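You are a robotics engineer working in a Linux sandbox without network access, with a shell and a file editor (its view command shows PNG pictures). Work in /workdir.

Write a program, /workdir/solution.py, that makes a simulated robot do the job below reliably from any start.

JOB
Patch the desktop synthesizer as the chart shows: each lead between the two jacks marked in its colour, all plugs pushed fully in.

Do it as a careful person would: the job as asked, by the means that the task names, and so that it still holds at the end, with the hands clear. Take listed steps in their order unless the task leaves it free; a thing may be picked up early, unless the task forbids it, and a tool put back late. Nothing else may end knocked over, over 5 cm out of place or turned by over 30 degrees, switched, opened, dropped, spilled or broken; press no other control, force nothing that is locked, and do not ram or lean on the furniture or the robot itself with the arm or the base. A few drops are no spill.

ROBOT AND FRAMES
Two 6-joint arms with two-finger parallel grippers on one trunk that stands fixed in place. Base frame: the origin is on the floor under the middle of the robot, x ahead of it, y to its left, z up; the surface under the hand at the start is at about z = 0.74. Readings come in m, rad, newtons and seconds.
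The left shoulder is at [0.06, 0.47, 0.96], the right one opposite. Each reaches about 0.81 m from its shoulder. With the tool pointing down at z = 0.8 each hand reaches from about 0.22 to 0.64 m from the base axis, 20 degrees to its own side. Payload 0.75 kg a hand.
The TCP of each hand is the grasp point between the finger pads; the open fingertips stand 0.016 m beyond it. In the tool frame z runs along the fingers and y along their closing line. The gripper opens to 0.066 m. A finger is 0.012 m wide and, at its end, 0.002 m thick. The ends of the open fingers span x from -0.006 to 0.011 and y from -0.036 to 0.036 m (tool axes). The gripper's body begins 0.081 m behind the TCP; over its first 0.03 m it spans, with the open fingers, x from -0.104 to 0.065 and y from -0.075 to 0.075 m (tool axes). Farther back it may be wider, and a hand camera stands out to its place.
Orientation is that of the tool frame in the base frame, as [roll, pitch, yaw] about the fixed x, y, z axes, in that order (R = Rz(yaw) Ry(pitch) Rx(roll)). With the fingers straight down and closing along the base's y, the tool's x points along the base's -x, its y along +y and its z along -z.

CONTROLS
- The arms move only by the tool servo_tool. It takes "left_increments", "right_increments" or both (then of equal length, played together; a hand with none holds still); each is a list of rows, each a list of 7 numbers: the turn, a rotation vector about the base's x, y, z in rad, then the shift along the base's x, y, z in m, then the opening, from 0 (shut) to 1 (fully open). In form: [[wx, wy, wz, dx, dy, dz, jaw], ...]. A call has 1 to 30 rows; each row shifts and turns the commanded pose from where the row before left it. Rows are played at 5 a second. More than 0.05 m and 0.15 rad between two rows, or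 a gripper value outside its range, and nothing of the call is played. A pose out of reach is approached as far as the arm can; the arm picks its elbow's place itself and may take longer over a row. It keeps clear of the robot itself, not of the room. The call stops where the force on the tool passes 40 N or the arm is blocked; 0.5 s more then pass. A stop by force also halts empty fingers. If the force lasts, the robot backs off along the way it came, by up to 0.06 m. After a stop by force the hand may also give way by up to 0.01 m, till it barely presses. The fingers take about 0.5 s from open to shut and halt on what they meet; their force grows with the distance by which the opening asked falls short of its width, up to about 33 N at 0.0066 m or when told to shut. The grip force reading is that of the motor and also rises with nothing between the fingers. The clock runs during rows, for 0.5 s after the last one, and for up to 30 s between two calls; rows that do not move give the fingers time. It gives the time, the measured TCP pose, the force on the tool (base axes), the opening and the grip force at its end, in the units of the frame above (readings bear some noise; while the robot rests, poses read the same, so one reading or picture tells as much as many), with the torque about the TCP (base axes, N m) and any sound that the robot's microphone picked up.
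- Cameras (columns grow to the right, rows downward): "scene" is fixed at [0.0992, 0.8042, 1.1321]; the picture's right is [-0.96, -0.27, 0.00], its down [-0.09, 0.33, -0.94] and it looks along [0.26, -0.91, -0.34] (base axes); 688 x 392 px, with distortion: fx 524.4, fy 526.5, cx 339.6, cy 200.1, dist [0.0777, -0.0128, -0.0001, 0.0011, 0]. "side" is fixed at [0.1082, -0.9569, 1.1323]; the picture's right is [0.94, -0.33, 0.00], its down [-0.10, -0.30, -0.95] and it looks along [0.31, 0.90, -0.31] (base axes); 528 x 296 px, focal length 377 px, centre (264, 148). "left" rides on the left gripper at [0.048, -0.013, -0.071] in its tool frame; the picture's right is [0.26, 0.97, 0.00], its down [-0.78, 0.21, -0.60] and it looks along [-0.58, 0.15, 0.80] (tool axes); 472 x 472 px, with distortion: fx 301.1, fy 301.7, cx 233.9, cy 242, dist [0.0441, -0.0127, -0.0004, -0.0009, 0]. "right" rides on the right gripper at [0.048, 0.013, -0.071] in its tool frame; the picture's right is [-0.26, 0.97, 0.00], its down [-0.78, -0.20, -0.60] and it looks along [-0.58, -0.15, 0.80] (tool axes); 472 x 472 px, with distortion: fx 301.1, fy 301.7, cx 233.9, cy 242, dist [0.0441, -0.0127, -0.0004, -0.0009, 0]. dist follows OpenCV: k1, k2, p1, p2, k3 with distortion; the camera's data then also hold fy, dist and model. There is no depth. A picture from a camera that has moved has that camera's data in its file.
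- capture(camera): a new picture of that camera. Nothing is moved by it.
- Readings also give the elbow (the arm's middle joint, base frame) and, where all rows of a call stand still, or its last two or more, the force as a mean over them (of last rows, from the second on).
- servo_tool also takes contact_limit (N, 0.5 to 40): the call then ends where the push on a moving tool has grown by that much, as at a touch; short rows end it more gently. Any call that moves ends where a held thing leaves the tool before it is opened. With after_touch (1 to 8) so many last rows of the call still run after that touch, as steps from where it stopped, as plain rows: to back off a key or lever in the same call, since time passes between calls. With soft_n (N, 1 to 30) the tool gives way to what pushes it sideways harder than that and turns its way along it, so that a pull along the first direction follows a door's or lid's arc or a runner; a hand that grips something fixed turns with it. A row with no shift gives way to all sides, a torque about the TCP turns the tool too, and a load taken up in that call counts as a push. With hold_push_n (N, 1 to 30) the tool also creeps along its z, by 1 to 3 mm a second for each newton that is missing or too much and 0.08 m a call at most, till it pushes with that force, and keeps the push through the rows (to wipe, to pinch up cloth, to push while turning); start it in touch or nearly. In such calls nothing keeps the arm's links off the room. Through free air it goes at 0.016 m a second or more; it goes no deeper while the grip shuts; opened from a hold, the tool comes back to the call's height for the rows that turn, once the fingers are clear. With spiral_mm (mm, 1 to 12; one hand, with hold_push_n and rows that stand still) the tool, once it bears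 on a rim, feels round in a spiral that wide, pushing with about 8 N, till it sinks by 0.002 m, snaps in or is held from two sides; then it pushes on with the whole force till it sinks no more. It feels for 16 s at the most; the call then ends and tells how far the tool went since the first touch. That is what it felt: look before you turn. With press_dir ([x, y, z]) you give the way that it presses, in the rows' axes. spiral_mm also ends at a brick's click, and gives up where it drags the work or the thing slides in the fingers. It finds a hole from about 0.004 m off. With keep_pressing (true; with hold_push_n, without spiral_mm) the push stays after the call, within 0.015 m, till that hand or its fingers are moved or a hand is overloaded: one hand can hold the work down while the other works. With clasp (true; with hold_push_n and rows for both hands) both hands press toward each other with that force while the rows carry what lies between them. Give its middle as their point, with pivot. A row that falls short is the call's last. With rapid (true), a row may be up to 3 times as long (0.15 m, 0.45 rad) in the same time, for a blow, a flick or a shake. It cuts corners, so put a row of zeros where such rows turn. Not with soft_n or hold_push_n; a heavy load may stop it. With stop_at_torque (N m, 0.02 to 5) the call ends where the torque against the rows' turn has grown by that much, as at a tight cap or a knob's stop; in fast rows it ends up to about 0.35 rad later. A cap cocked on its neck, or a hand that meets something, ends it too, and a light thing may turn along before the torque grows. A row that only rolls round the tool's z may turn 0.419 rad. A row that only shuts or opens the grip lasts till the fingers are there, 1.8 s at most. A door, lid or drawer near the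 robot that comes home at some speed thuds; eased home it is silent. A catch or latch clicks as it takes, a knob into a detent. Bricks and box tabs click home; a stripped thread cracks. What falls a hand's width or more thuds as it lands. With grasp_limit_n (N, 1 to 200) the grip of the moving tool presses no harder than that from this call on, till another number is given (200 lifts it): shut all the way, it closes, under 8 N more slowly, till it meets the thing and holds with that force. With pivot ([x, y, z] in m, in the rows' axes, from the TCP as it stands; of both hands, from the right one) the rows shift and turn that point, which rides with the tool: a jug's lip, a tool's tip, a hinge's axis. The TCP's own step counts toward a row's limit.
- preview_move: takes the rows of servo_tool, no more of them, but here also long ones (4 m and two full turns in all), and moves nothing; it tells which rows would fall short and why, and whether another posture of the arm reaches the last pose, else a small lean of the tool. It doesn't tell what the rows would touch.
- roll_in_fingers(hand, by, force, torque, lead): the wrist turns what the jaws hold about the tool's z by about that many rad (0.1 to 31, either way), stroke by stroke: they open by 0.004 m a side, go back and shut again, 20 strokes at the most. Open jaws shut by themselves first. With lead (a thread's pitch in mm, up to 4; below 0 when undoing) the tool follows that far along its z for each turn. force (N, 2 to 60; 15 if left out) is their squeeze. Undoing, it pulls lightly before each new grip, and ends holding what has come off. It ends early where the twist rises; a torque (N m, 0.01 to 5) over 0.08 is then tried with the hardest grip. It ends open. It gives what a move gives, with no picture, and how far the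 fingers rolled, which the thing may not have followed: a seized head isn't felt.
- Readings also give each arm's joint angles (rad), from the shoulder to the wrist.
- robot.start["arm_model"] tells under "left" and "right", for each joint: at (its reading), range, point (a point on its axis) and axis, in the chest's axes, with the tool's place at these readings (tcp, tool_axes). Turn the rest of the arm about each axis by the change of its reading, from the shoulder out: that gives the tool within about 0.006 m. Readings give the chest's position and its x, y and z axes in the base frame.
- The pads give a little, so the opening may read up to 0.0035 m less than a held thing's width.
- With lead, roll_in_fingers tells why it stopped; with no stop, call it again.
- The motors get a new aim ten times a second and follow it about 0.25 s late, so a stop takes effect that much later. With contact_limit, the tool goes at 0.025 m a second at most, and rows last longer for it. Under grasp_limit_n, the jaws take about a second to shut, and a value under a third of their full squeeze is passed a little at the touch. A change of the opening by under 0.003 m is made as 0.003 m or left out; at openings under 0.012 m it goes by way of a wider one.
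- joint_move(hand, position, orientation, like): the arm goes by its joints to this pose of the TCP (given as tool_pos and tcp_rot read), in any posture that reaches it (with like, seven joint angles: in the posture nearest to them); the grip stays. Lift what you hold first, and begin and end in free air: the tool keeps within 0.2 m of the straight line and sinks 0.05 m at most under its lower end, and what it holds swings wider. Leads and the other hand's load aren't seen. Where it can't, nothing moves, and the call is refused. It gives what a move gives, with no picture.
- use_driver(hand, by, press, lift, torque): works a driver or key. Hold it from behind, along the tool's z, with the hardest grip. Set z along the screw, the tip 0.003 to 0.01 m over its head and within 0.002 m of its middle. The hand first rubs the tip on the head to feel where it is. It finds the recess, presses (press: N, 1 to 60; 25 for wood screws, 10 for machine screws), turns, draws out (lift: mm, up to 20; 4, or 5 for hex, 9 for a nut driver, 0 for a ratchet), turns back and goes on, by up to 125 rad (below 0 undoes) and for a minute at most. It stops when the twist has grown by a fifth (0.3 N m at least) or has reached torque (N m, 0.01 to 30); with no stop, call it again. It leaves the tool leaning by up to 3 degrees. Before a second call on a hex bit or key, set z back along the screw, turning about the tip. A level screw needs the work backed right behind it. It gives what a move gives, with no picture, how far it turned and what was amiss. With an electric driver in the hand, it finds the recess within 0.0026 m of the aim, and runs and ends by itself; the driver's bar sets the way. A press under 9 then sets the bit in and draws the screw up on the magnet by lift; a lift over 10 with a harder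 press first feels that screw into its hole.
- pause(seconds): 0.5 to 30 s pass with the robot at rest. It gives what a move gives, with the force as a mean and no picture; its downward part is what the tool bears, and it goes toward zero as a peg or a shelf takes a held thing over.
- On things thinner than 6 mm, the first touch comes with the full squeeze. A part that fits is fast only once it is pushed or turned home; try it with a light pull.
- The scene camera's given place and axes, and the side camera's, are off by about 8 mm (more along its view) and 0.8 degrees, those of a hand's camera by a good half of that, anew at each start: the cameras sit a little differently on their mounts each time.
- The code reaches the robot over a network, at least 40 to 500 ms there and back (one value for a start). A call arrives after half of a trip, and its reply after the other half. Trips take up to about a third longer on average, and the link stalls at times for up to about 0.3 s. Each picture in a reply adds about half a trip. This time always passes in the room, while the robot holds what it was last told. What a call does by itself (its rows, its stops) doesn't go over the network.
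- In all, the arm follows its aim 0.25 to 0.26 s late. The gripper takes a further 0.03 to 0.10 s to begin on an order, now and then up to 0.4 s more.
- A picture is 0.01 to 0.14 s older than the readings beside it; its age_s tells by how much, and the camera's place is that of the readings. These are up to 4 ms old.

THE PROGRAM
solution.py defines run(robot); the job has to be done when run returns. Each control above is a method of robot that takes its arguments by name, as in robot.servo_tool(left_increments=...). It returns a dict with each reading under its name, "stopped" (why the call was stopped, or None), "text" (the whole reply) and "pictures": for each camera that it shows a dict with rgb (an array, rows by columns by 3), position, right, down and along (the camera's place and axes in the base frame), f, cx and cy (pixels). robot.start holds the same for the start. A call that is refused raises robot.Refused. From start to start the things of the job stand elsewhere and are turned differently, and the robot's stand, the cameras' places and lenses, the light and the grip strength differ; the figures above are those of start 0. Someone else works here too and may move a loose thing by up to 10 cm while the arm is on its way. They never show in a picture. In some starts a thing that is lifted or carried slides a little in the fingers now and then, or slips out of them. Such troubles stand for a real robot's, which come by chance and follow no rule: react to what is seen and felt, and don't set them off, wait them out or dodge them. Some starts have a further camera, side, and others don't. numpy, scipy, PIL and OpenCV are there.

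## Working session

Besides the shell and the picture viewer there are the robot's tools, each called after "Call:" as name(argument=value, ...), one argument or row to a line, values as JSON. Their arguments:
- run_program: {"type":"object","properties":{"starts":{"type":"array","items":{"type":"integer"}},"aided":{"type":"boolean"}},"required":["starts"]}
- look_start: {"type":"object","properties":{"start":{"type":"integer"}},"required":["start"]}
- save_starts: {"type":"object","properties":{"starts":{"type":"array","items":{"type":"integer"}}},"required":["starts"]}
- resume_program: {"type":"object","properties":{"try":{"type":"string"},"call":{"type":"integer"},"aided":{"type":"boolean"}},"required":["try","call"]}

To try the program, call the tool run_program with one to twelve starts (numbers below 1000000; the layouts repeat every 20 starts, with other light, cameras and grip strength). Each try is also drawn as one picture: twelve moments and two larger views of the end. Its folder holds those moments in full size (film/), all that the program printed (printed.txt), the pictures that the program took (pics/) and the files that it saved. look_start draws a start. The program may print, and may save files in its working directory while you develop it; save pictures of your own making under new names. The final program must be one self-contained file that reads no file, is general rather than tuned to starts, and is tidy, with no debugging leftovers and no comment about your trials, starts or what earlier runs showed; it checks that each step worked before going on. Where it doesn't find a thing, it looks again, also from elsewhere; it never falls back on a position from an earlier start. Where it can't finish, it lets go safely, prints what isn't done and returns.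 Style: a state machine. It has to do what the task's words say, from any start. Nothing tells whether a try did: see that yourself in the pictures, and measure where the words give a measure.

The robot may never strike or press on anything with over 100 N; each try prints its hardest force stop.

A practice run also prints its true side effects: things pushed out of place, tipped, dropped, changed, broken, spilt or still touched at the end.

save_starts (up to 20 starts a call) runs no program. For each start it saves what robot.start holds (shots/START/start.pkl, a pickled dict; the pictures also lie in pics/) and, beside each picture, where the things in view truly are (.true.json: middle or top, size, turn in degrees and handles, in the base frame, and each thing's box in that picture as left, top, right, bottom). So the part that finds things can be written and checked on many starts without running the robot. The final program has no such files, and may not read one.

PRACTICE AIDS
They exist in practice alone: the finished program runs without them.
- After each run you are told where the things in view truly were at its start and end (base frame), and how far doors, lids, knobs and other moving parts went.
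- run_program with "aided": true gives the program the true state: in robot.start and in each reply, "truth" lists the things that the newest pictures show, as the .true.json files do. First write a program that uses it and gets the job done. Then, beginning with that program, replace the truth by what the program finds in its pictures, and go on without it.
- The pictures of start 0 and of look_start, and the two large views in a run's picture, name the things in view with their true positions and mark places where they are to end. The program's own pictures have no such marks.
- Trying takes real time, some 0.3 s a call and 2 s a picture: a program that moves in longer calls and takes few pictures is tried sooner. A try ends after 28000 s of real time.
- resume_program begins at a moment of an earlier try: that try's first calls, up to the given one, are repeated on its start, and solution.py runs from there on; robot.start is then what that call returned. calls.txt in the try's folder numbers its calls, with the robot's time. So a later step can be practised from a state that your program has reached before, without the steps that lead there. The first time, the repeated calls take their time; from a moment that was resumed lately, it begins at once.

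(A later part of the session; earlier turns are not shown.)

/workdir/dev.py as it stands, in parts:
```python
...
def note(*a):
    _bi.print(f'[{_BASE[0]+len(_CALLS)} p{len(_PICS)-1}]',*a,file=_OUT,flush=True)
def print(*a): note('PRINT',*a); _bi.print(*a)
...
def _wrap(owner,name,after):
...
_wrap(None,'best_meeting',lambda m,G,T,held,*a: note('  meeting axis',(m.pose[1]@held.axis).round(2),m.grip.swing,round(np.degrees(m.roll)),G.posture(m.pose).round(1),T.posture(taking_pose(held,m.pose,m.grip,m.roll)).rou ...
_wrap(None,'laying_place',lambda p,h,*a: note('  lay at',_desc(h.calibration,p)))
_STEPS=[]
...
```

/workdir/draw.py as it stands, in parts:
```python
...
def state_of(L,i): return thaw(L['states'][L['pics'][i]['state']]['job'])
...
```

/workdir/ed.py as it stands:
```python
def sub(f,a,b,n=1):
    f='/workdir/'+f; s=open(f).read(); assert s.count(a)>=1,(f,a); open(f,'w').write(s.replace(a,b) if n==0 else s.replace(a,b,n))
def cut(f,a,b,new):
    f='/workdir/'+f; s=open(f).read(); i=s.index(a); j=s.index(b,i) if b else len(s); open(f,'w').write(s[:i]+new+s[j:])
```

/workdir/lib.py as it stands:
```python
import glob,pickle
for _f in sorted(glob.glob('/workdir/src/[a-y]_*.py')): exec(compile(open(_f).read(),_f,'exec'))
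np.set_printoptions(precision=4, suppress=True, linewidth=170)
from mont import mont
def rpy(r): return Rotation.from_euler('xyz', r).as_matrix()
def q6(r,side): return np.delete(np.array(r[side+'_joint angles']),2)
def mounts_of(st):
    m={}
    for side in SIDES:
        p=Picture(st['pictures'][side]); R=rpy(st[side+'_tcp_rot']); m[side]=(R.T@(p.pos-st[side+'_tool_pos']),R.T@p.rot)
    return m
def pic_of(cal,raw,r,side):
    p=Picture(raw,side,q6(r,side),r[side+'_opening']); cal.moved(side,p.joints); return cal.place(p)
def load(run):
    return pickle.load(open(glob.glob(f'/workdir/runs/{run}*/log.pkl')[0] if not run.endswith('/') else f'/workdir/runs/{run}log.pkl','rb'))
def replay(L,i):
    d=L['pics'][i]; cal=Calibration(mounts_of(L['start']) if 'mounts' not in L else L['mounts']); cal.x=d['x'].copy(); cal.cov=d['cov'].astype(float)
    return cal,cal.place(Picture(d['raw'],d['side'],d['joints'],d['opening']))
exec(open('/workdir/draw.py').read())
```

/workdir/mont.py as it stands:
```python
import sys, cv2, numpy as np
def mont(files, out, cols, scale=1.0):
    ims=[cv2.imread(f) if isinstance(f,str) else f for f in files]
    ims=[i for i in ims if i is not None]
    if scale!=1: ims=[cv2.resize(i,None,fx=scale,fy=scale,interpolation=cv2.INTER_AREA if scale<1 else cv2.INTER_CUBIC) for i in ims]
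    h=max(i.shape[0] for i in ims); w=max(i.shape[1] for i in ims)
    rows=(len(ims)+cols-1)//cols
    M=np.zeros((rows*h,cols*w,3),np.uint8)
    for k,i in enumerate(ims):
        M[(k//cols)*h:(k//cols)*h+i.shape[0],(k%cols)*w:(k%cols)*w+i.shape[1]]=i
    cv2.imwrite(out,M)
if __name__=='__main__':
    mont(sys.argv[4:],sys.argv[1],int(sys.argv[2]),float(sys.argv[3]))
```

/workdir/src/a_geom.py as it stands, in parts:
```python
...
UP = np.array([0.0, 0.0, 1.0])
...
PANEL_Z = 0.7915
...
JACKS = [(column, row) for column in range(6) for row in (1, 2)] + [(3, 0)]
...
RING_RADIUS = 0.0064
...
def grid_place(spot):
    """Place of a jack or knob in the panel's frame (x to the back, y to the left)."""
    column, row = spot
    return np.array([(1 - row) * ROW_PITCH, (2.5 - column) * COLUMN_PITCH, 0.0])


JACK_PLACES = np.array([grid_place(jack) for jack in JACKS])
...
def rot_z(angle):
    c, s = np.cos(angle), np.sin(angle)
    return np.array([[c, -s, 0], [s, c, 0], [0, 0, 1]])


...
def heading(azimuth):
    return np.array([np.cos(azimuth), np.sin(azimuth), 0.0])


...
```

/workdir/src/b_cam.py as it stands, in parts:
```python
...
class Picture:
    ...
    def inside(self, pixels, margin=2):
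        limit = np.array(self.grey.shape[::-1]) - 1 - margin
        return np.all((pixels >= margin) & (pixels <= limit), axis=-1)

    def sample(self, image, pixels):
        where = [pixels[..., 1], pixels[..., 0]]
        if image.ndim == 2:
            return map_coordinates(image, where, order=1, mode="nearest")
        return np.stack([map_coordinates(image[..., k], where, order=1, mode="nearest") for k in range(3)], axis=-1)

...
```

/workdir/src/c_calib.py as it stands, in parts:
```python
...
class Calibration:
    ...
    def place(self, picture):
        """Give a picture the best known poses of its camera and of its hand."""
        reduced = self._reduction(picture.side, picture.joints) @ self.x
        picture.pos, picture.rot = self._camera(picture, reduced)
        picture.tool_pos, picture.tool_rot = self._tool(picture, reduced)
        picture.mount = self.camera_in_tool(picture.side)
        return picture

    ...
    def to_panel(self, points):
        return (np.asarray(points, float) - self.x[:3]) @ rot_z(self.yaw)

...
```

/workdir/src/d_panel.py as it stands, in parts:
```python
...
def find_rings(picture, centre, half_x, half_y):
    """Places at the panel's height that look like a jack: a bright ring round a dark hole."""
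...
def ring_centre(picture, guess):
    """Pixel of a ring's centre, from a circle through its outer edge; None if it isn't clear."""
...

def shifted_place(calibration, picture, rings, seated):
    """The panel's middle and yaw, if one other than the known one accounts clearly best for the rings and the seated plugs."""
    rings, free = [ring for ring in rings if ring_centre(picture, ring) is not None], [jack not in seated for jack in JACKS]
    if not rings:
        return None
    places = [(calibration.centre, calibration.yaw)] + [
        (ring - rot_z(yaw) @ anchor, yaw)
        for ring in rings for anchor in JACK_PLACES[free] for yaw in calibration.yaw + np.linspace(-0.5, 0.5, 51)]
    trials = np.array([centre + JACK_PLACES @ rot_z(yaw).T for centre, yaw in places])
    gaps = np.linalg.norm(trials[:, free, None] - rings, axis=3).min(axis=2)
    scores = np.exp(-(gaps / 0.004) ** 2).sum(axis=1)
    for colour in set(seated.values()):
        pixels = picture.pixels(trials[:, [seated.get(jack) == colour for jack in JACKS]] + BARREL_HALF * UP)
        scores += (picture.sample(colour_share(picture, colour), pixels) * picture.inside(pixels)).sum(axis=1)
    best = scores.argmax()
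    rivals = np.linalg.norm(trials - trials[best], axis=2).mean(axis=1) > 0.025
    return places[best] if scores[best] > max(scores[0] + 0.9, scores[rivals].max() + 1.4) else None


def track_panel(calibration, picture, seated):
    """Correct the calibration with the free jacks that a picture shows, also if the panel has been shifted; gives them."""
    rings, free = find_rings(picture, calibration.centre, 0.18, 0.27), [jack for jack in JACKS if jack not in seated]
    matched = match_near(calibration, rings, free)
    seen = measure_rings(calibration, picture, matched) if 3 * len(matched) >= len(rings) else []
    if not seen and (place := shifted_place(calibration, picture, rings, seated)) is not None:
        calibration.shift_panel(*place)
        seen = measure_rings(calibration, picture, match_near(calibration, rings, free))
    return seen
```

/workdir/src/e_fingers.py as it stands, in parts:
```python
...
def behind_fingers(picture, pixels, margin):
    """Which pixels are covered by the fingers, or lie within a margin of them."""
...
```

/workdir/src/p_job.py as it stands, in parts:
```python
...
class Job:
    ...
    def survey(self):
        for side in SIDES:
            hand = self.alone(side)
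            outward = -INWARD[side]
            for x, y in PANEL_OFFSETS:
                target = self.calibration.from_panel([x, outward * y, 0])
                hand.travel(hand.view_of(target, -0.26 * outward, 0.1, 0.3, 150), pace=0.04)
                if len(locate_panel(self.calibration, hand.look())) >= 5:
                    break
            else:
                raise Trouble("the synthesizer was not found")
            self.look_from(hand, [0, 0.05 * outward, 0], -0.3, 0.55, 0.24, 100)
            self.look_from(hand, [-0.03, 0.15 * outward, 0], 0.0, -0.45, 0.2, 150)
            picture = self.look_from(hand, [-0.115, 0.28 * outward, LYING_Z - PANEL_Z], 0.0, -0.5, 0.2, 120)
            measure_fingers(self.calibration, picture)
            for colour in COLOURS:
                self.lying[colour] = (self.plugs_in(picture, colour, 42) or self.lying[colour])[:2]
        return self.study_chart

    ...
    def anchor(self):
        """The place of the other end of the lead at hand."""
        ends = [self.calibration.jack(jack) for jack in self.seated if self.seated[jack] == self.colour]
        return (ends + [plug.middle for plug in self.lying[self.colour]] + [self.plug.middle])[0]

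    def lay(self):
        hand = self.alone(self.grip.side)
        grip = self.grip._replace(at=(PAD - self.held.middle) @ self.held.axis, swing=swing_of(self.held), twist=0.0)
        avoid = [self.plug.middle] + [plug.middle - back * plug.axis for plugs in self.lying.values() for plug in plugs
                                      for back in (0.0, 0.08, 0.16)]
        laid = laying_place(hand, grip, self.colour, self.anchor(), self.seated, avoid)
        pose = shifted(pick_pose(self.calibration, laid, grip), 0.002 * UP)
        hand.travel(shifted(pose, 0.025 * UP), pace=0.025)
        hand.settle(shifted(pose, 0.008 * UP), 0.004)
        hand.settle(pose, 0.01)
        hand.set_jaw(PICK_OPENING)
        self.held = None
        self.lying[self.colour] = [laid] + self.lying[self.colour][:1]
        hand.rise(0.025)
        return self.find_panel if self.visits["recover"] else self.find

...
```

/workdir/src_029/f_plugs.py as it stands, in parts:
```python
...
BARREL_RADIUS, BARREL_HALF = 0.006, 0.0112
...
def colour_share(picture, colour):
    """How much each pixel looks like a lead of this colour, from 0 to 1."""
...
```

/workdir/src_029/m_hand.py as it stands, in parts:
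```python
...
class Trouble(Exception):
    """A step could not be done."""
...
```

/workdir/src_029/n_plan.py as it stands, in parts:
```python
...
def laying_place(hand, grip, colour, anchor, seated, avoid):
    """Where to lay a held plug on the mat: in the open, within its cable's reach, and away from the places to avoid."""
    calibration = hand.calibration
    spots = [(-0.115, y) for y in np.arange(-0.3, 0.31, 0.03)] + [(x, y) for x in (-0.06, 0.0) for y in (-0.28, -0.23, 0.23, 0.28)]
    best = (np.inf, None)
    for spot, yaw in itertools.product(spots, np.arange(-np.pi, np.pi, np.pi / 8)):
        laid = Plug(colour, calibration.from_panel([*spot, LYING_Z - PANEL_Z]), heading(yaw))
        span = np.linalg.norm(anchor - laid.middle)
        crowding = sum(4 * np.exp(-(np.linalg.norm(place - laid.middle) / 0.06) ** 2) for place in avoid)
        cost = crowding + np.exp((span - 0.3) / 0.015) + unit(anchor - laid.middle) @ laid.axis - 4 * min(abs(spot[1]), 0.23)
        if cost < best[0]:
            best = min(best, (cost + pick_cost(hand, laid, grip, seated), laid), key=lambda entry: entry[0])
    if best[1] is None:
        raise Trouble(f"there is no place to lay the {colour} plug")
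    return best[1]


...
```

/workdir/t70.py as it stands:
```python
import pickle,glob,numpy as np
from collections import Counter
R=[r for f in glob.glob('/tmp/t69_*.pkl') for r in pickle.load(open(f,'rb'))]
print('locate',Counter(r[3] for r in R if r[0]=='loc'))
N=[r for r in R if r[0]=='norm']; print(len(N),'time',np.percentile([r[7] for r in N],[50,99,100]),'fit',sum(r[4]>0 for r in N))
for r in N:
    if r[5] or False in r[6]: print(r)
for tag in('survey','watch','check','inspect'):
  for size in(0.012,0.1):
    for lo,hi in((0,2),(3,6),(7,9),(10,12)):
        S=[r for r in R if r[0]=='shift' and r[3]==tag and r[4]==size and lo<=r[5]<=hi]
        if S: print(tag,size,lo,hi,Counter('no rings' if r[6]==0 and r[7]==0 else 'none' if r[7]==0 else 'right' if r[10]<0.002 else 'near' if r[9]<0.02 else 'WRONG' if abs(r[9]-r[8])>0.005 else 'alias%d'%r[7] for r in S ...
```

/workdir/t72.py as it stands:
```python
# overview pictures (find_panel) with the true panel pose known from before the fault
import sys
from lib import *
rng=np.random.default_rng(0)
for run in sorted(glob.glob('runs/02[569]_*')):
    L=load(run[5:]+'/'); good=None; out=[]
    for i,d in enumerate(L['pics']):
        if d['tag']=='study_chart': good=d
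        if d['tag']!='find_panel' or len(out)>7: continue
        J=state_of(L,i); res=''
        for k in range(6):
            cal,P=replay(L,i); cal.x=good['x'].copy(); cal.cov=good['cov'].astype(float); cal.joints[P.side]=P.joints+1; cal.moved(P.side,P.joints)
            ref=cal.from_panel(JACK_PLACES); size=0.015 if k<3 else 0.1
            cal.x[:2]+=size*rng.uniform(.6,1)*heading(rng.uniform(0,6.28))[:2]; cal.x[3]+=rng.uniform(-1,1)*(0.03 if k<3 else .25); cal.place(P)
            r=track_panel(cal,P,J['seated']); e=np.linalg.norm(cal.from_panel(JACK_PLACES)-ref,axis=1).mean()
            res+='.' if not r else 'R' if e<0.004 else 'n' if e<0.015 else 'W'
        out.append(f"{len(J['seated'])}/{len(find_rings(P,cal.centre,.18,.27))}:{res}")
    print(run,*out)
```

```bash
cd /workdir && python3 - <<'EOF'
from ed import *
cut('src/d_panel.py','def shifted_place(','def track_panel','''def layout_scores(picture, layouts, rings, seated):
    """How well each of many layouts of the jacks accounts for the rings and for the seated plugs in a picture."""
    free = layouts[:, [jack not in seated for jack in JACKS]]
    gaps, pixels = np.linalg.norm(free[:, :, None] - rings, axis=3).min(axis=2), picture.pixels(free)
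    breadth = picture.focal[0] * RING_RADIUS * (picture.pos[2] - PANEL_Z) / ((free - picture.pos) ** 2).sum(axis=2)
    missing = (gaps > 0.006) & (breadth > 2.7) & picture.inside(pixels, 10) & ~behind_fingers(picture, pixels, 8)
    scores = np.exp(-(gaps / 0.004) ** 2).sum(axis=1) - 0.8 * missing.sum(axis=1)
    for colour in set(seated.values()):
        pixels = picture.pixels(layouts[:, [seated.get(jack) == colour for jack in JACKS]] + BARREL_HALF * UP)
        scores += (picture.sample(colour_share(picture, colour), pixels) * picture.inside(pixels)).sum(axis=1)
    return scores


def shifted_place(calibration, picture, rings, seated):
    """The panel's middle and yaw, if a picture shows clearly that they are not the known ones."""
    anchors = [(ring, jack) for ring in rings if ring_centre(picture, ring) is not None for jack in JACKS if jack not in seated]
    if not anchors:
        return None
    places = [(calibration.centre, calibration.yaw)] + [(ring - rot_z(yaw) @ grid_place(jack), yaw) for ring, jack in anchors
                                                        for yaw in calibration.yaw + np.linspace(-0.5, 0.5, 51)]
    layouts = np.array([centre + JACK_PLACES @ rot_z(yaw).T for centre, yaw in places])
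    scores = layout_scores(picture, layouts, rings, seated)
    best = scores.argmax()
    rivals = np.linalg.norm(layouts - layouts[best], axis=2).mean(axis=1) > 0.025
    return places[best] if scores[best] > max(scores[0] + 0.9, scores[rivals].max() + 1.4) else None


''')
EOF
python3 t72.py | grep 029; rm -f /tmp/t69_*; (python3 t69.py s 028_start6{0,1,2,3,4,5} & python3 t69.py s 028_start6{6,7,8,9} 028_start7{0,1}; wait) 2>&1 | tail; python3 t70.py
```

```text
runs/029_start60 1/7:...... 1/6:...... 1/7:...... 1/6:...... 1/7:...... 1/5:...... 1/7:...... 1/5:......
runs/029_start61 1/12:RRRRRR 1/10:RRRRRR 1/12:RRRRRR 3/10:RRRRRR 5/7:RRRRRR 5/7:RRRRRR 5/7:RRRRRR 5/7:RRRRRR
runs/029_start63 1/11:RRRRRR 1/11:RRRRRR 1/12:RRRRRR 3/9:RRRRRR 5/6:RRRRRR 5/9:RRRRRR 5/6:RRRRRR 5/8:RRRRRR
runs/029_start73 1/11:RRRRRR 1/10:RRRRRR 1/12:RRRRRR 3/10:RRRRRR 5/7:RRRRRR 5/7:RRRRRR 5/9:RRRRRR 5/8:RRRRRR
runs/029_start75 1/12:RRRRRR 1/10:RRRRRR 1/10:RRRRRR 3/8:RRRRRR 3/7:RRRRRR 5/6:RRRRRR 5/6:RRRRRR 5/9:RRRRRR
runs/029_start78 1/11:RRRRRR 1/10:RRRRRR 1/12:RRRRRR 3/9:RRRRRR 5/6:RRRRRR 5/8:RRRRRR 5/6:RRRRRR 5/7:RRRRRR
locate Counter({11: 8, 13: 7, 12: 6, 8: 1, 7: 1, 5: 1})
2219 time [0.03974793 0.04929423 0.10735649] fit 1722
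survey 0.012 0 2 Counter({'near': 39, 'no rings': 24, 'right': 9})
survey 0.1 0 2 Counter({'near': 31, 'no rings': 24, 'right': 17})
watch 0.012 0 2 Counter({'right': 40, 'none': 34, 'near': 9, 'WRONG': 1})
watch 0.012 3 6 Counter({'right': 67, 'none': 53, 'near': 16, 'no rings': 3, 'WRONG': 1})
watch 0.012 7 9 Counter({'none': 56, 'right': 55, 'near': 20, 'no rings': 8, 'WRONG': 1})
watch 0.012 10 12 Counter({'right': 35, 'no rings': 12, 'none': 9, 'near': 6})
watch 0.1 0 2 Counter({'right': 45, 'none': 35, 'near': 2, 'WRONG': 1, 'alias1': 1})
watch 0.1 3 6 Counter({'right': 71, 'none': 61, 'no rings': 3, 'near': 2, 'alias1': 2, 'WRONG': 1})
watch 0.1 7 9 Counter({'none': 64, 'right': 62, 'no rings': 9, 'alias1': 3, 'near': 1, 'WRONG': 1})
watch 0.1 10 12 Counter({'right': 40, 'no rings': 12, 'none': 9, 'near': 1})
check 0.012 0 2 Counter({'right': 26, 'none': 22})
check 0.012 3 6 Counter({'right': 49, 'none': 34, 'near': 12, 'no rings': 1})
check 0.012 7 9 Counter({'right': 48, 'none': 11, 'near': 9, 'no rings': 4})
check 0.012 10 12 Counter({'no rings': 27, 'right': 20, 'none': 14, 'near': 11})
check 0.1 0 2 Counter({'right': 26, 'none': 19, 'alias1': 3})
check 0.1 3 6 Counter({'right': 45, 'none': 35, 'near': 12, 'alias1': 3, 'no rings': 1})
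check 0.1 7 9 Counter({'right': 49, 'none': 10, 'near': 8, 'no rings': 4, 'WRONG': 1})
check 0.1 10 12 Counter({'no rings': 27, 'right': 22, 'near': 12, 'none': 11})
inspect 0.012 10 12 Counter({'near': 125, 'no rings': 42, 'right': 21, 'none': 7})
inspect 0.1 10 12 Counter({'near': 131, 'no rings': 42, 'right': 21, 'none': 1})
```

```bash
cd /workdir && cat > t74.py <<'EOF'
from lib import *
L=load('029_start60/'); good=[d for d in L['pics'] if d['tag']=='study_chart'][-1]
for i in (26,27):
    J=state_of(L,i); cal,P=replay(L,i); cal.x=good['x'].copy(); cal.cov=good['cov'].astype(float); cal.place(P)
    rings=find_rings(P,cal.centre,.18,.27); print(cal.to_panel(rings)[:,:2].T*1000,[ring_centre(P,r) is not None for r in rings])
    cal.x[0]+=0.03; pl=shifted_place(cal,P,rings,J['seated']); print(pl,good['x'][:4])
    print(track_panel(cal,P,J['seated']),cal.x[:4])
EOF
python3 t74.py; ls runs/029_start60
```

```text
[[ -39.9453  -40.3233  -40.7013  -41.0792  -41.4572    1.3105    0.9325]
 [  78.0857   26.0774  -25.9308  -77.9391 -129.9473  -26.0439  -78.0521]] [True, True, True, True, True, True, True]
None [ 0.3548 -0.0693  0.7915  0.0265]
[] [ 0.3848 -0.0693  0.7915  0.0265]
[[ -40.3233  -42.0789  -40.7013  -42.4568    0.2844   -0.0936]
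 [  26.0774  -77.9126  -25.9308 -129.9208  -27.017   -79.0253]] [True, True, True, True, True, True]
None [ 0.3548 -0.0693  0.7915  0.0265]
[] [ 0.3848 -0.0693  0.7915  0.0265]
calls.txt
film
film.png
log.pkl
out.txt
pics
printed.txt
solution.py
states.pkl
```

```bash
cd /workdir && python3 - <<'EOF'
from ed import *
sub('src/n_plan.py','''    if best[1] is None:
        raise Trouble(f"there is no place to lay the {colour} plug")
    return best[1]''','''    return best[1]''')
sub('src/n_plan.py','''"""Where to lay a held plug on the mat: in the open, within its cable's reach, and away from the places to avoid."""''','''"""Where to lay a held plug on the mat, if anywhere: in the open, in its cable's reach, away from the places to avoid."""''')
sub('src/p_job.py','''self.anchor(), self.seated, avoid)
''','''self.anchor(), self.seated, avoid)
        if laid is None:
            return self.offer
''')
sub('dev.py',"_wrap(None,'laying_place',lambda p,h,*a: note(","_wrap(Calibration,'shift_panel',lambda r,c,*a: note('  PANEL shifted',c.x[:4]))\n_wrap(None,'laying_place',lambda p,h,*a: p is None or note(")
EOF
cat > exp.py <<'EOF'

_DONE=set()
def HALT(job,name):
    k=len(job.seated)
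    if name=='carry':
        rng=np.random.default_rng(int(1e4*job.readings['left_tool_pos'][0]) % 1000+k)
        if not hasattr(HALT,'plan'):
            HALT.plan=dict(zip((rng.integers(0,3),rng.integers(4,7),rng.integers(8,12)),rng.permutation([0.012,0.04,0.08])))
        if k in HALT.plan and k not in _DONE:
            _DONE.add(k); s=HALT.plan[k]; d=np.append(s*heading(rng.uniform(0,6.28))[:2],rng.uniform(-2,2)*s)
            note('PRINT FAULT shift',k,d); note('  panel was',job.calibration.x[:4]); job.calibration.x[[0,1,3]]+=d
    return False
EOF
sh mk.sh; python3 -c "import solution" ; rm -f out.txt
```

```text
(no output)
```

Call:
run_program(
  starts=[60,61,63,73,75,78,64,66],
  aided=true,
)

```text
start 60: the program ran to its end; ended at 1231 s after 712 calls; force stops 0; side effects: none; picture: runs/030_start60/film.png
truly, at the start (base frame, m): green patch lead middle [0.356, 0.277, 0.751]; green patch plug middle [0.225, 0.292, 0.755], turned -89.0 degrees; green patch plug middle [0.225, 0.257, 0.755], turned -89.0 degrees; red patch lead middle [0.357, 0.207, 0.751]; red patch plug middle [0.226, 0.222, 0.755], turned -89.0 degrees; red patch plug middle [0.227, 0.187, 0.755], turned -89.0 degrees; white patch lead middle [0.358, 0.137, 0.751]; white patch plug middle [0.227, 0.152, 0.755], turned -89.0 degrees; white patch plug middle [0.228, 0.117, 0.755], turned -89.0 degrees; yellow patch lead middle [0.366, -0.283, 0.751]; yellow patch plug middle [0.235, -0.268, 0.755], turned -89.0 degrees; yellow patch plug middle [0.236, -0.303, 0.755], turned -89.0 degrees; orange patch lead middle [0.368, -0.353, 0.751]; orange patch plug middle [0.237, -0.338, 0.755], turned -89.0 degrees; orange patch plug middle [0.237, -0.373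, 0.755], turned -89.0 degrees; blue patch lead middle [0.369, -0.423, 0.751]
truly, at the end (base frame, m): green patch lead middle [0.425, -0.083, 0.798]; green patch plug middle [0.349, -0.046, 0.801], turned -135.0 degrees; green patch plug middle [0.349, -0.098, 0.801], turned 179.0 degrees; red patch lead middle [0.43, 0.017, 0.823]; red patch plug middle [0.347, 0.058, 0.802], turned -166.0 degrees; red patch plug middle [0.348, 0.006, 0.801], turned -116.0 degrees; white patch lead middle [0.3, -0.101, 0.802]; white patch plug middle [0.351, -0.202, 0.801], turned -147.0 degrees; white patch plug middle [0.308, -0.099, 0.801], turned -119.0 degrees; yellow patch lead middle [0.388, -0.032, 0.843]; yellow patch plug middle [0.305, 0.057, 0.802], turned -96.0 degrees; yellow patch plug middle [0.35, -0.15, 0.801], turned -87.0 degrees; orange patch lead middle [0.384, -0.151, 0.822]; orange patch plug middle [0.309, -0.203, 0.802], turned -85.0 degrees; orange patch plug middle [0.308, -0.151, 0.801], turned 6.0 degrees; blue patch lead middle [0.397, -0.07, 0.842]

start 61: the program ran to its end; ended at 1217 s after 656 calls; force stops 0; side effects: none; picture: runs/030_start61/film.png
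truly, at the start (base frame, m): green patch lead middle [0.467, 0.326, 0.751]; green patch plug middle [0.336, 0.343, 0.755], turned -89.0 degrees; green patch plug middle [0.336, 0.308, 0.755], turned -90.0 degrees; red patch lead middle [0.468, 0.256, 0.751]; red patch plug middle [0.337, 0.273, 0.755], turned -89.0 degrees; red patch plug middle [0.337, 0.238, 0.755], turned -90.0 degrees; white patch lead middle [0.468, 0.186, 0.751]; white patch plug middle [0.337, 0.203, 0.755], turned -89.0 degrees; white patch plug middle [0.338, 0.168, 0.755], turned -90.0 degrees; yellow patch lead middle [0.472, -0.234, 0.751]; yellow patch plug middle [0.341, -0.217, 0.755], turned -89.0 degrees; yellow patch plug middle [0.341, -0.252, 0.755], turned -90.0 degrees; orange patch lead middle [0.473, -0.304, 0.751]; orange patch plug middle [0.342, -0.287, 0.755], turned -89.0 degrees; orange patch plug middle [0.342, -0.322, 0.755], turned -90.0 degrees; blue patch lead middle [0.473, -0.374, 0.751]
truly, at the end (base frame, m): green patch lead middle [0.543, -0.018, 0.825]; green patch plug middle [0.458, 0.002, 0.801], turned -117.0 degrees; green patch plug middle [0.458, -0.05, 0.805], turned -115.0 degrees; red patch lead middle [0.538, 0.067, 0.83]; red patch plug middle [0.457, 0.054, 0.801], turned 152.0 degrees; red patch plug middle [0.457, 0.106, 0.801], turned -92.0 degrees; white patch lead middle [0.508, -0.076, 0.834]; white patch plug middle [0.416, -0.051, 0.801], turned -118.0 degrees; white patch plug middle [0.459, -0.154, 0.801], turned -43.0 degrees; yellow patch lead middle [0.456, -0.027, 0.823]; yellow patch plug middle [0.415, 0.106, 0.801], turned -136.0 degrees; yellow patch plug middle [0.458, -0.102, 0.801], turned -89.0 degrees; orange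 patch lead middle [0.485, -0.088, 0.849]; orange patch plug middle [0.417, -0.154, 0.802], turned -91.0 degrees; orange patch plug middle [0.416, -0.102, 0.801], turned 66.0 degrees; blue patch lead middle [0.48, -0.05, 0.815]

start 63: the program ran to its end; ended at 956 s after 578 calls; force stops 0; side effects: none; picture: runs/030_start63/film.png
truly, at the start (base frame, m): green patch lead middle [0.411, 0.374, 0.751]; green patch plug middle [0.28, 0.391, 0.755], turned -90.0 degrees; green patch plug middle [0.28, 0.356, 0.755], turned -90.0 degrees; red patch lead middle [0.411, 0.304, 0.751]; red patch plug middle [0.28, 0.321, 0.755], turned -90.0 degrees; red patch plug middle [0.28, 0.286, 0.755], turned -90.0 degrees; white patch lead middle [0.411, 0.234, 0.751]; white patch plug middle [0.28, 0.251, 0.755], turned -90.0 degrees; white patch plug middle [0.281, 0.216, 0.755], turned -90.0 degrees; yellow patch lead middle [0.413, -0.186, 0.751]; yellow patch plug middle [0.282, -0.169, 0.755], turned -90.0 degrees; yellow patch plug middle [0.282, -0.204, 0.755], turned -90.0 degrees; orange patch lead middle [0.413, -0.256, 0.751]; orange patch plug middle [0.282, -0.239, 0.755], turned -90.0 degrees; orange patch plug middle [0.282, -0.274, 0.755], turned -90.0 degrees; blue patch lead middle [0.413, -0.326, 0.751]
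truly, at the end (base frame, m): green patch lead middle [0.482, 0.029, 0.834]; green patch plug middle [0.399, -0.002, 0.803], turned -146.0 degrees; green patch plug middle [0.399, 0.05, 0.801], turned -88.0 degrees; red patch lead middle [0.471, 0.102, 0.819]; red patch plug middle [0.399, 0.102, 0.801], turned 66.0 degrees; red patch plug middle [0.398, 0.154, 0.801], turned -102.0 degrees; white patch lead middle [0.441, -0.06, 0.831]; white patch plug middle [0.399, -0.106, 0.801], turned -121.0 degrees; white patch plug middle [0.357, -0.002, 0.801], turned 171.0 degrees; yellow patch lead middle [0.384, 0.023, 0.821]; yellow patch plug middle [0.356, 0.154, 0.801], turned -159.0 degrees; yellow patch plug middle [0.399, -0.054, 0.801], turned -90.0 degrees; orange patch lead middle [0.438, -0.066, 0.858]; orange patch plug middle [0.357, -0.106, 0.801], turned -71.0 degrees; orange patch plug middle [0.357, -0.054, 0.801], turned 0.0 degrees; blue patch lead middle [0.426, 0.019, 0.82]

start 73: the program ran to its end; ended at 1199 s after 709 calls; force stops 0; side effects: none; picture: runs/030_start73/film.png
truly, at the start (base frame, m): green patch lead middle [0.514, 0.265, 0.751]; green patch plug middle [0.384, 0.281, 0.755], turned -89.0 degrees; green patch plug middle [0.384, 0.246, 0.755], turned -89.0 degrees; red patch lead middle [0.515, 0.195, 0.751]; red patch plug middle [0.384, 0.211, 0.755], turned -89.0 degrees; red patch plug middle [0.385, 0.176, 0.755], turned -89.0 degrees; white patch lead middle [0.516, 0.125, 0.751]; white patch plug middle [0.385, 0.141, 0.755], turned -89.0 degrees; white patch plug middle [0.385, 0.106, 0.755], turned -89.0 degrees; yellow patch lead middle [0.52, -0.295, 0.751]; yellow patch plug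 middle [0.389, -0.279, 0.755], turned -89.0 degrees; yellow patch plug middle [0.39, -0.314, 0.755], turned -89.0 degrees; orange patch lead middle [0.521, -0.365, 0.751]; orange patch plug middle [0.39, -0.349, 0.755], turned -89.0 degrees; orange patch plug middle [0.39, -0.384, 0.755], turned -89.0 degrees; blue patch lead middle [0.522, -0.436, 0.751]
truly, at the end (base frame, m): green patch lead middle [0.58, -0.081, 0.806]; green patch plug middle [0.506, -0.111, 0.801], turned 129.0 degrees; green patch plug middle [0.505, -0.059, 0.801], turned -178.0 degrees; red patch lead middle [0.583, 0.004, 0.825]; red patch plug middle [0.504, -0.007, 0.801], turned 142.0 degrees; red patch plug middle [0.504, 0.045, 0.801], turned -109.0 degrees; white patch lead middle [0.555, -0.141, 0.84]; white patch plug middle [0.507, -0.215, 0.801], turned 131.0 degrees; white patch plug middle [0.464, -0.112, 0.801], turned 173.0 degrees; yellow patch lead middle [0.507, -0.101, 0.821]; yellow patch plug middle [0.462, 0.044, 0.801], turned -169.0 degrees; yellow patch plug middle [0.506, -0.163, 0.801], turned -84.0 degrees; orange patch lead middle [0.545, -0.174, 0.861]; orange patch plug middle [0.465, -0.216, 0.801], turned -86.0 degrees; orange patch plug middle [0.464, -0.164, 0.801], turned -23.0 degrees; blue patch lead middle [0.531, -0.111, 0.821]
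Trouble: the right hand was held back: stopped in row 22 (right hand): the held thing left the tool; the commanded pose is now the measured one

start 75: the program ran to its end; ended at 1197 s after 629 calls; force stops 0; side effects: none; picture: runs/030_start75/film.png
truly, at the start (base frame, m): green patch lead middle [0.474, 0.379, 0.751]; green patch plug middle [0.343, 0.397, 0.755], turned -90.0 degrees; green patch plug middle [0.343, 0.362, 0.755], turned -90.0 degrees; red patch lead middle [0.474, 0.309, 0.751]; red patch plug middle [0.343, 0.327, 0.755], turned -90.0 degrees; red patch plug middle [0.343, 0.292, 0.755], turned -90.0 degrees; white patch lead middle [0.474, 0.239, 0.751]; white patch plug middle [0.343, 0.257, 0.755], turned -90.0 degrees; white patch plug middle [0.343, 0.222, 0.755], turned -90.0 degrees; yellow patch lead middle [0.473, -0.181, 0.751]; yellow patch plug middle [0.343, -0.163, 0.755], turned -90.0 degrees; yellow patch plug middle [0.343, -0.198, 0.755], turned -90.0 degrees; orange patch lead middle [0.473, -0.251, 0.751]; orange patch plug middle [0.342, -0.233, 0.755], turned -90.0 degrees; orange patch plug middle [0.342, -0.268, 0.755], turned -90.0 degrees; blue patch lead middle [0.473, -0.321, 0.751]
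truly, at the end (base frame, m): green patch lead middle [0.544, 0.029, 0.836]; green patch plug middle [0.461, 0.003, 0.801], turned -158.0 degrees; green patch plug middle [0.461, 0.055, 0.801], turned -91.0 degrees; red patch lead middle [0.533, 0.122, 0.806]; red patch plug middle [0.461, 0.107, 0.801], turned 144.0 degrees; red patch plug middle [0.461, 0.159, 0.801], turned -91.0 degrees; white patch lead middle [0.492, 0.038, 0.828]; white patch plug middle [0.461, -0.101, 0.801], turned -124.0 degrees; white patch plug middle [0.597, 0.173, 0.757], turned 121.0 degrees; yellow patch lead middle [0.499, 0.057, 0.858]; yellow patch plug middle [0.419, 0.159, 0.801], turned -141.0 degrees; yellow patch plug middle [0.461, -0.049, 0.801], turned -80.0 degrees; orange patch lead middle [0.502, -0.064, 0.843]; orange patch plug middle [0.419, -0.101, 0.801], turned -80.0 degrees; orange patch plug middle [0.419, -0.049, 0.801], turned -36.0 degrees; blue patch lead middle [0.524, 0.096, 0.826]
Trouble: no free white plug was found
Trouble: the white plug can't be gripped where it lies
Trouble: the white plug can't be gripped where it lies
Trouble: the white plug can't be gripped where it lies
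Trouble: the white plug can't be gripped where it lies
Not done: no white plug is in the jack of column 4, row 3.

start 78: the program ran to its end; ended at 932 s after 584 calls; force stops 0; side effects: none; picture: runs/030_start78/film.png
truly, at the start (base frame, m): green patch lead middle [0.466, 0.325, 0.751]; green patch plug middle [0.335, 0.342, 0.755], turned -90.0 degrees; green patch plug middle [0.335, 0.307, 0.755], turned -90.0 degrees; red patch lead middle [0.466, 0.255, 0.751]; red patch plug middle [0.335, 0.272, 0.755], turned -90.0 degrees; red patch plug middle [0.335, 0.237, 0.755], turned -90.0 degrees; white patch lead middle [0.466, 0.185, 0.751]; white patch plug middle [0.335, 0.202, 0.755], turned -90.0 degrees; white patch plug middle [0.335, 0.167, 0.755], turned -90.0 degrees; yellow patch lead middle [0.466, -0.235, 0.751]; yellow patch plug middle [0.335, -0.218, 0.755], turned -90.0 degrees; yellow patch plug middle [0.335, -0.253, 0.755], turned -90.0 degrees; orange patch lead middle [0.466, -0.305, 0.751]; orange patch plug middle [0.335, -0.288, 0.755], turned -90.0 degrees; orange patch plug middle [0.335, -0.323, 0.755], turned -90.0 degrees; blue patch lead middle [0.466, -0.376, 0.751]
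truly, at the end (base frame, m): green patch lead middle [0.541, -0.018, 0.843]; green patch plug middle [0.454, 0.001, 0.801], turned -114.0 degrees; green patch plug middle [0.454, -0.051, 0.801], turned -117.0 degrees; red patch lead middle [0.534, 0.068, 0.828]; red patch plug middle [0.454, 0.053, 0.801], turned 152.0 degrees; red patch plug middle [0.453, 0.105, 0.801], turned -86.0 degrees; white patch lead middle [0.504, -0.084, 0.824]; white patch plug middle [0.412, -0.051, 0.801], turned -108.0 degrees; white patch plug middle [0.454, -0.155, 0.801], turned -24.0 degrees; yellow patch lead middle [0.455, -0.032, 0.821]; yellow patch plug middle [0.411, 0.105, 0.801], turned -121.0 degrees; yellow patch plug middle [0.454, -0.103, 0.801], turned -86.0 degrees; orange patch lead middle [0.495, -0.118, 0.851]; orange patch plug middle [0.412, -0.155, 0.801], turned -84.0 degrees; orange patch plug middle [0.412, -0.103, 0.801], turned -30.0 degrees; blue patch lead middle [0.517, 0.043, 0.847]

start 64: the program ran to its end; ended at 1017 s after 601 calls; force stops 1, the hardest at 42 N; side effects: none; picture: runs/030_start64/film.png
truly, at the start (base frame, m): green patch lead middle [0.481, 0.327, 0.751]; green patch plug middle [0.35, 0.346, 0.755], turned -91.0 degrees; green patch plug middle [0.35, 0.311, 0.755], turned -91.0 degrees; red patch lead middle [0.48, 0.257, 0.751]; red patch plug middle [0.35, 0.276, 0.755], turned -91.0 degrees; red patch plug middle [0.349, 0.241, 0.755], turned -91.0 degrees; white patch lead middle [0.479, 0.187, 0.751]; white patch plug middle [0.349, 0.206, 0.755], turned -91.0 degrees; white patch plug middle [0.349, 0.171, 0.755], turned -91.0 degrees; yellow patch lead middle [0.475, -0.233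, 0.751]; yellow patch plug middle [0.344, -0.214, 0.755], turned -91.0 degrees; yellow patch plug middle [0.344, -0.249, 0.755], turned -91.0 degrees; orange patch lead middle [0.474, -0.303, 0.751]; orange patch plug middle [0.344, -0.284, 0.755], turned -91.0 degrees; orange patch plug middle [0.343, -0.319, 0.755], turned -91.0 degrees; blue patch lead middle [0.474, -0.373, 0.751]
truly, at the end (base frame, m): green patch lead middle [0.552, -0.021, 0.837]; green patch plug middle [0.465, 0.003, 0.801], turned 165.0 degrees; green patch plug middle [0.465, -0.049, 0.801], turned -108.0 degrees; red patch lead middle [0.542, 0.073, 0.809]; red patch plug middle [0.465, 0.055, 0.801], turned 153.0 degrees; red patch plug middle [0.465, 0.107, 0.801], turned -89.0 degrees; white patch lead middle [0.515, -0.105, 0.822]; white patch plug middle [0.422, -0.048, 0.801], turned -102.0 degrees; white patch plug middle [0.464, -0.153, 0.801], turned -172.0 degrees; yellow patch lead middle [0.5, 0.012, 0.831]; yellow patch plug middle [0.423, 0.108, 0.801], turned -74.0 degrees; yellow patch plug middle [0.464, -0.1, 0.801], turned -86.0 degrees; orange patch lead middle [0.506, -0.118, 0.848]; orange patch plug middle [0.422, -0.152, 0.801], turned -95.0 degrees; orange patch plug middle [0.423, -0.1, 0.801], turned -27.0 degrees; blue patch lead middle [0.526, 0.048, 0.836]
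Trouble: the right hand was held back: stopped in row 3 (right hand): the force on the tool passed its limit at 42 N (the readings are from after the stop); the commanded pose is now the measured one

start 66: the program ran to its end; ended at 1897 s after 949 calls; force stops 1, the hardest at 49 N; side effects: none; picture: runs/030_start66/film.png
truly, at the start (base frame, m): green patch lead middle [0.471, 0.333, 0.751]; green patch plug middle [0.341, 0.349, 0.755], turned -90.0 degrees; green patch plug middle [0.341, 0.315, 0.755], turned -90.0 degrees; red patch lead middle [0.472, 0.263, 0.751]; red patch plug middle [0.341, 0.279, 0.755], turned -90.0 degrees; red patch plug middle [0.341, 0.244, 0.755], turned -90.0 degrees; white patch lead middle [0.472, 0.193, 0.751]; white patch plug middle [0.341, 0.209, 0.755], turned -90.0 degrees; white patch plug middle [0.342, 0.175, 0.755], turned -90.0 degrees; yellow patch lead middle [0.474, -0.227, 0.751]; yellow patch plug middle [0.344, -0.211, 0.755], turned -90.0 degrees; yellow patch plug middle [0.344, -0.245, 0.755], turned -90.0 degrees; orange patch lead middle [0.475, -0.297, 0.751]; orange patch plug middle [0.344, -0.281, 0.755], turned -90.0 degrees; orange patch plug middle [0.344, -0.315, 0.755], turned -90.0 degrees; blue patch lead middle [0.475, -0.368, 0.751]
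truly, at the end (base frame, m): green patch lead middle [0.547, -0.013, 0.827]; green patch plug middle [0.46, 0.01, 0.801], turned -98.0 degrees; green patch plug middle [0.46, -0.042, 0.801], turned -118.0 degrees; red patch lead middle [0.538, 0.082, 0.816]; red patch plug middle [0.46, 0.062, 0.801], turned 154.0 degrees; red patch plug middle [0.46, 0.114, 0.801], turned -92.0 degrees; white patch lead middle [0.418, -0.149, 0.791]; white patch plug middle [0.418, -0.042, 0.801], turned -113.0 degrees; white patch plug middle [0.461, -0.146, 0.801], turned -104.0 degrees; yellow patch lead middle [0.45, -0.018, 0.816]; yellow patch plug middle [0.418, 0.114, 0.801], turned -179.0 degrees; yellow patch plug middle [0.46, -0.094, 0.801], turned -104.0 degrees; orange patch lead middle [0.491, -0.125, 0.809]; orange patch plug middle [0.418, -0.094, 0.801], turned -74.0 degrees; orange patch plug middle [0.418, -0.146, 0.801], turned 29.0 degrees; blue patch lead middle [0.517, 0.039, 0.832]
Trouble: the jacks are not where they were
Trouble: the white plug could not be seen over its jack
Trouble: the white plug did not stay in its jack
Trouble: the orange plug could not be seen over its jack
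Trouble: the right hand was held back: stopped in row 3 (right hand): the force on the tool passed its limit at 49 N (the readings are from after the stop); the commanded pose is now the measured one
```

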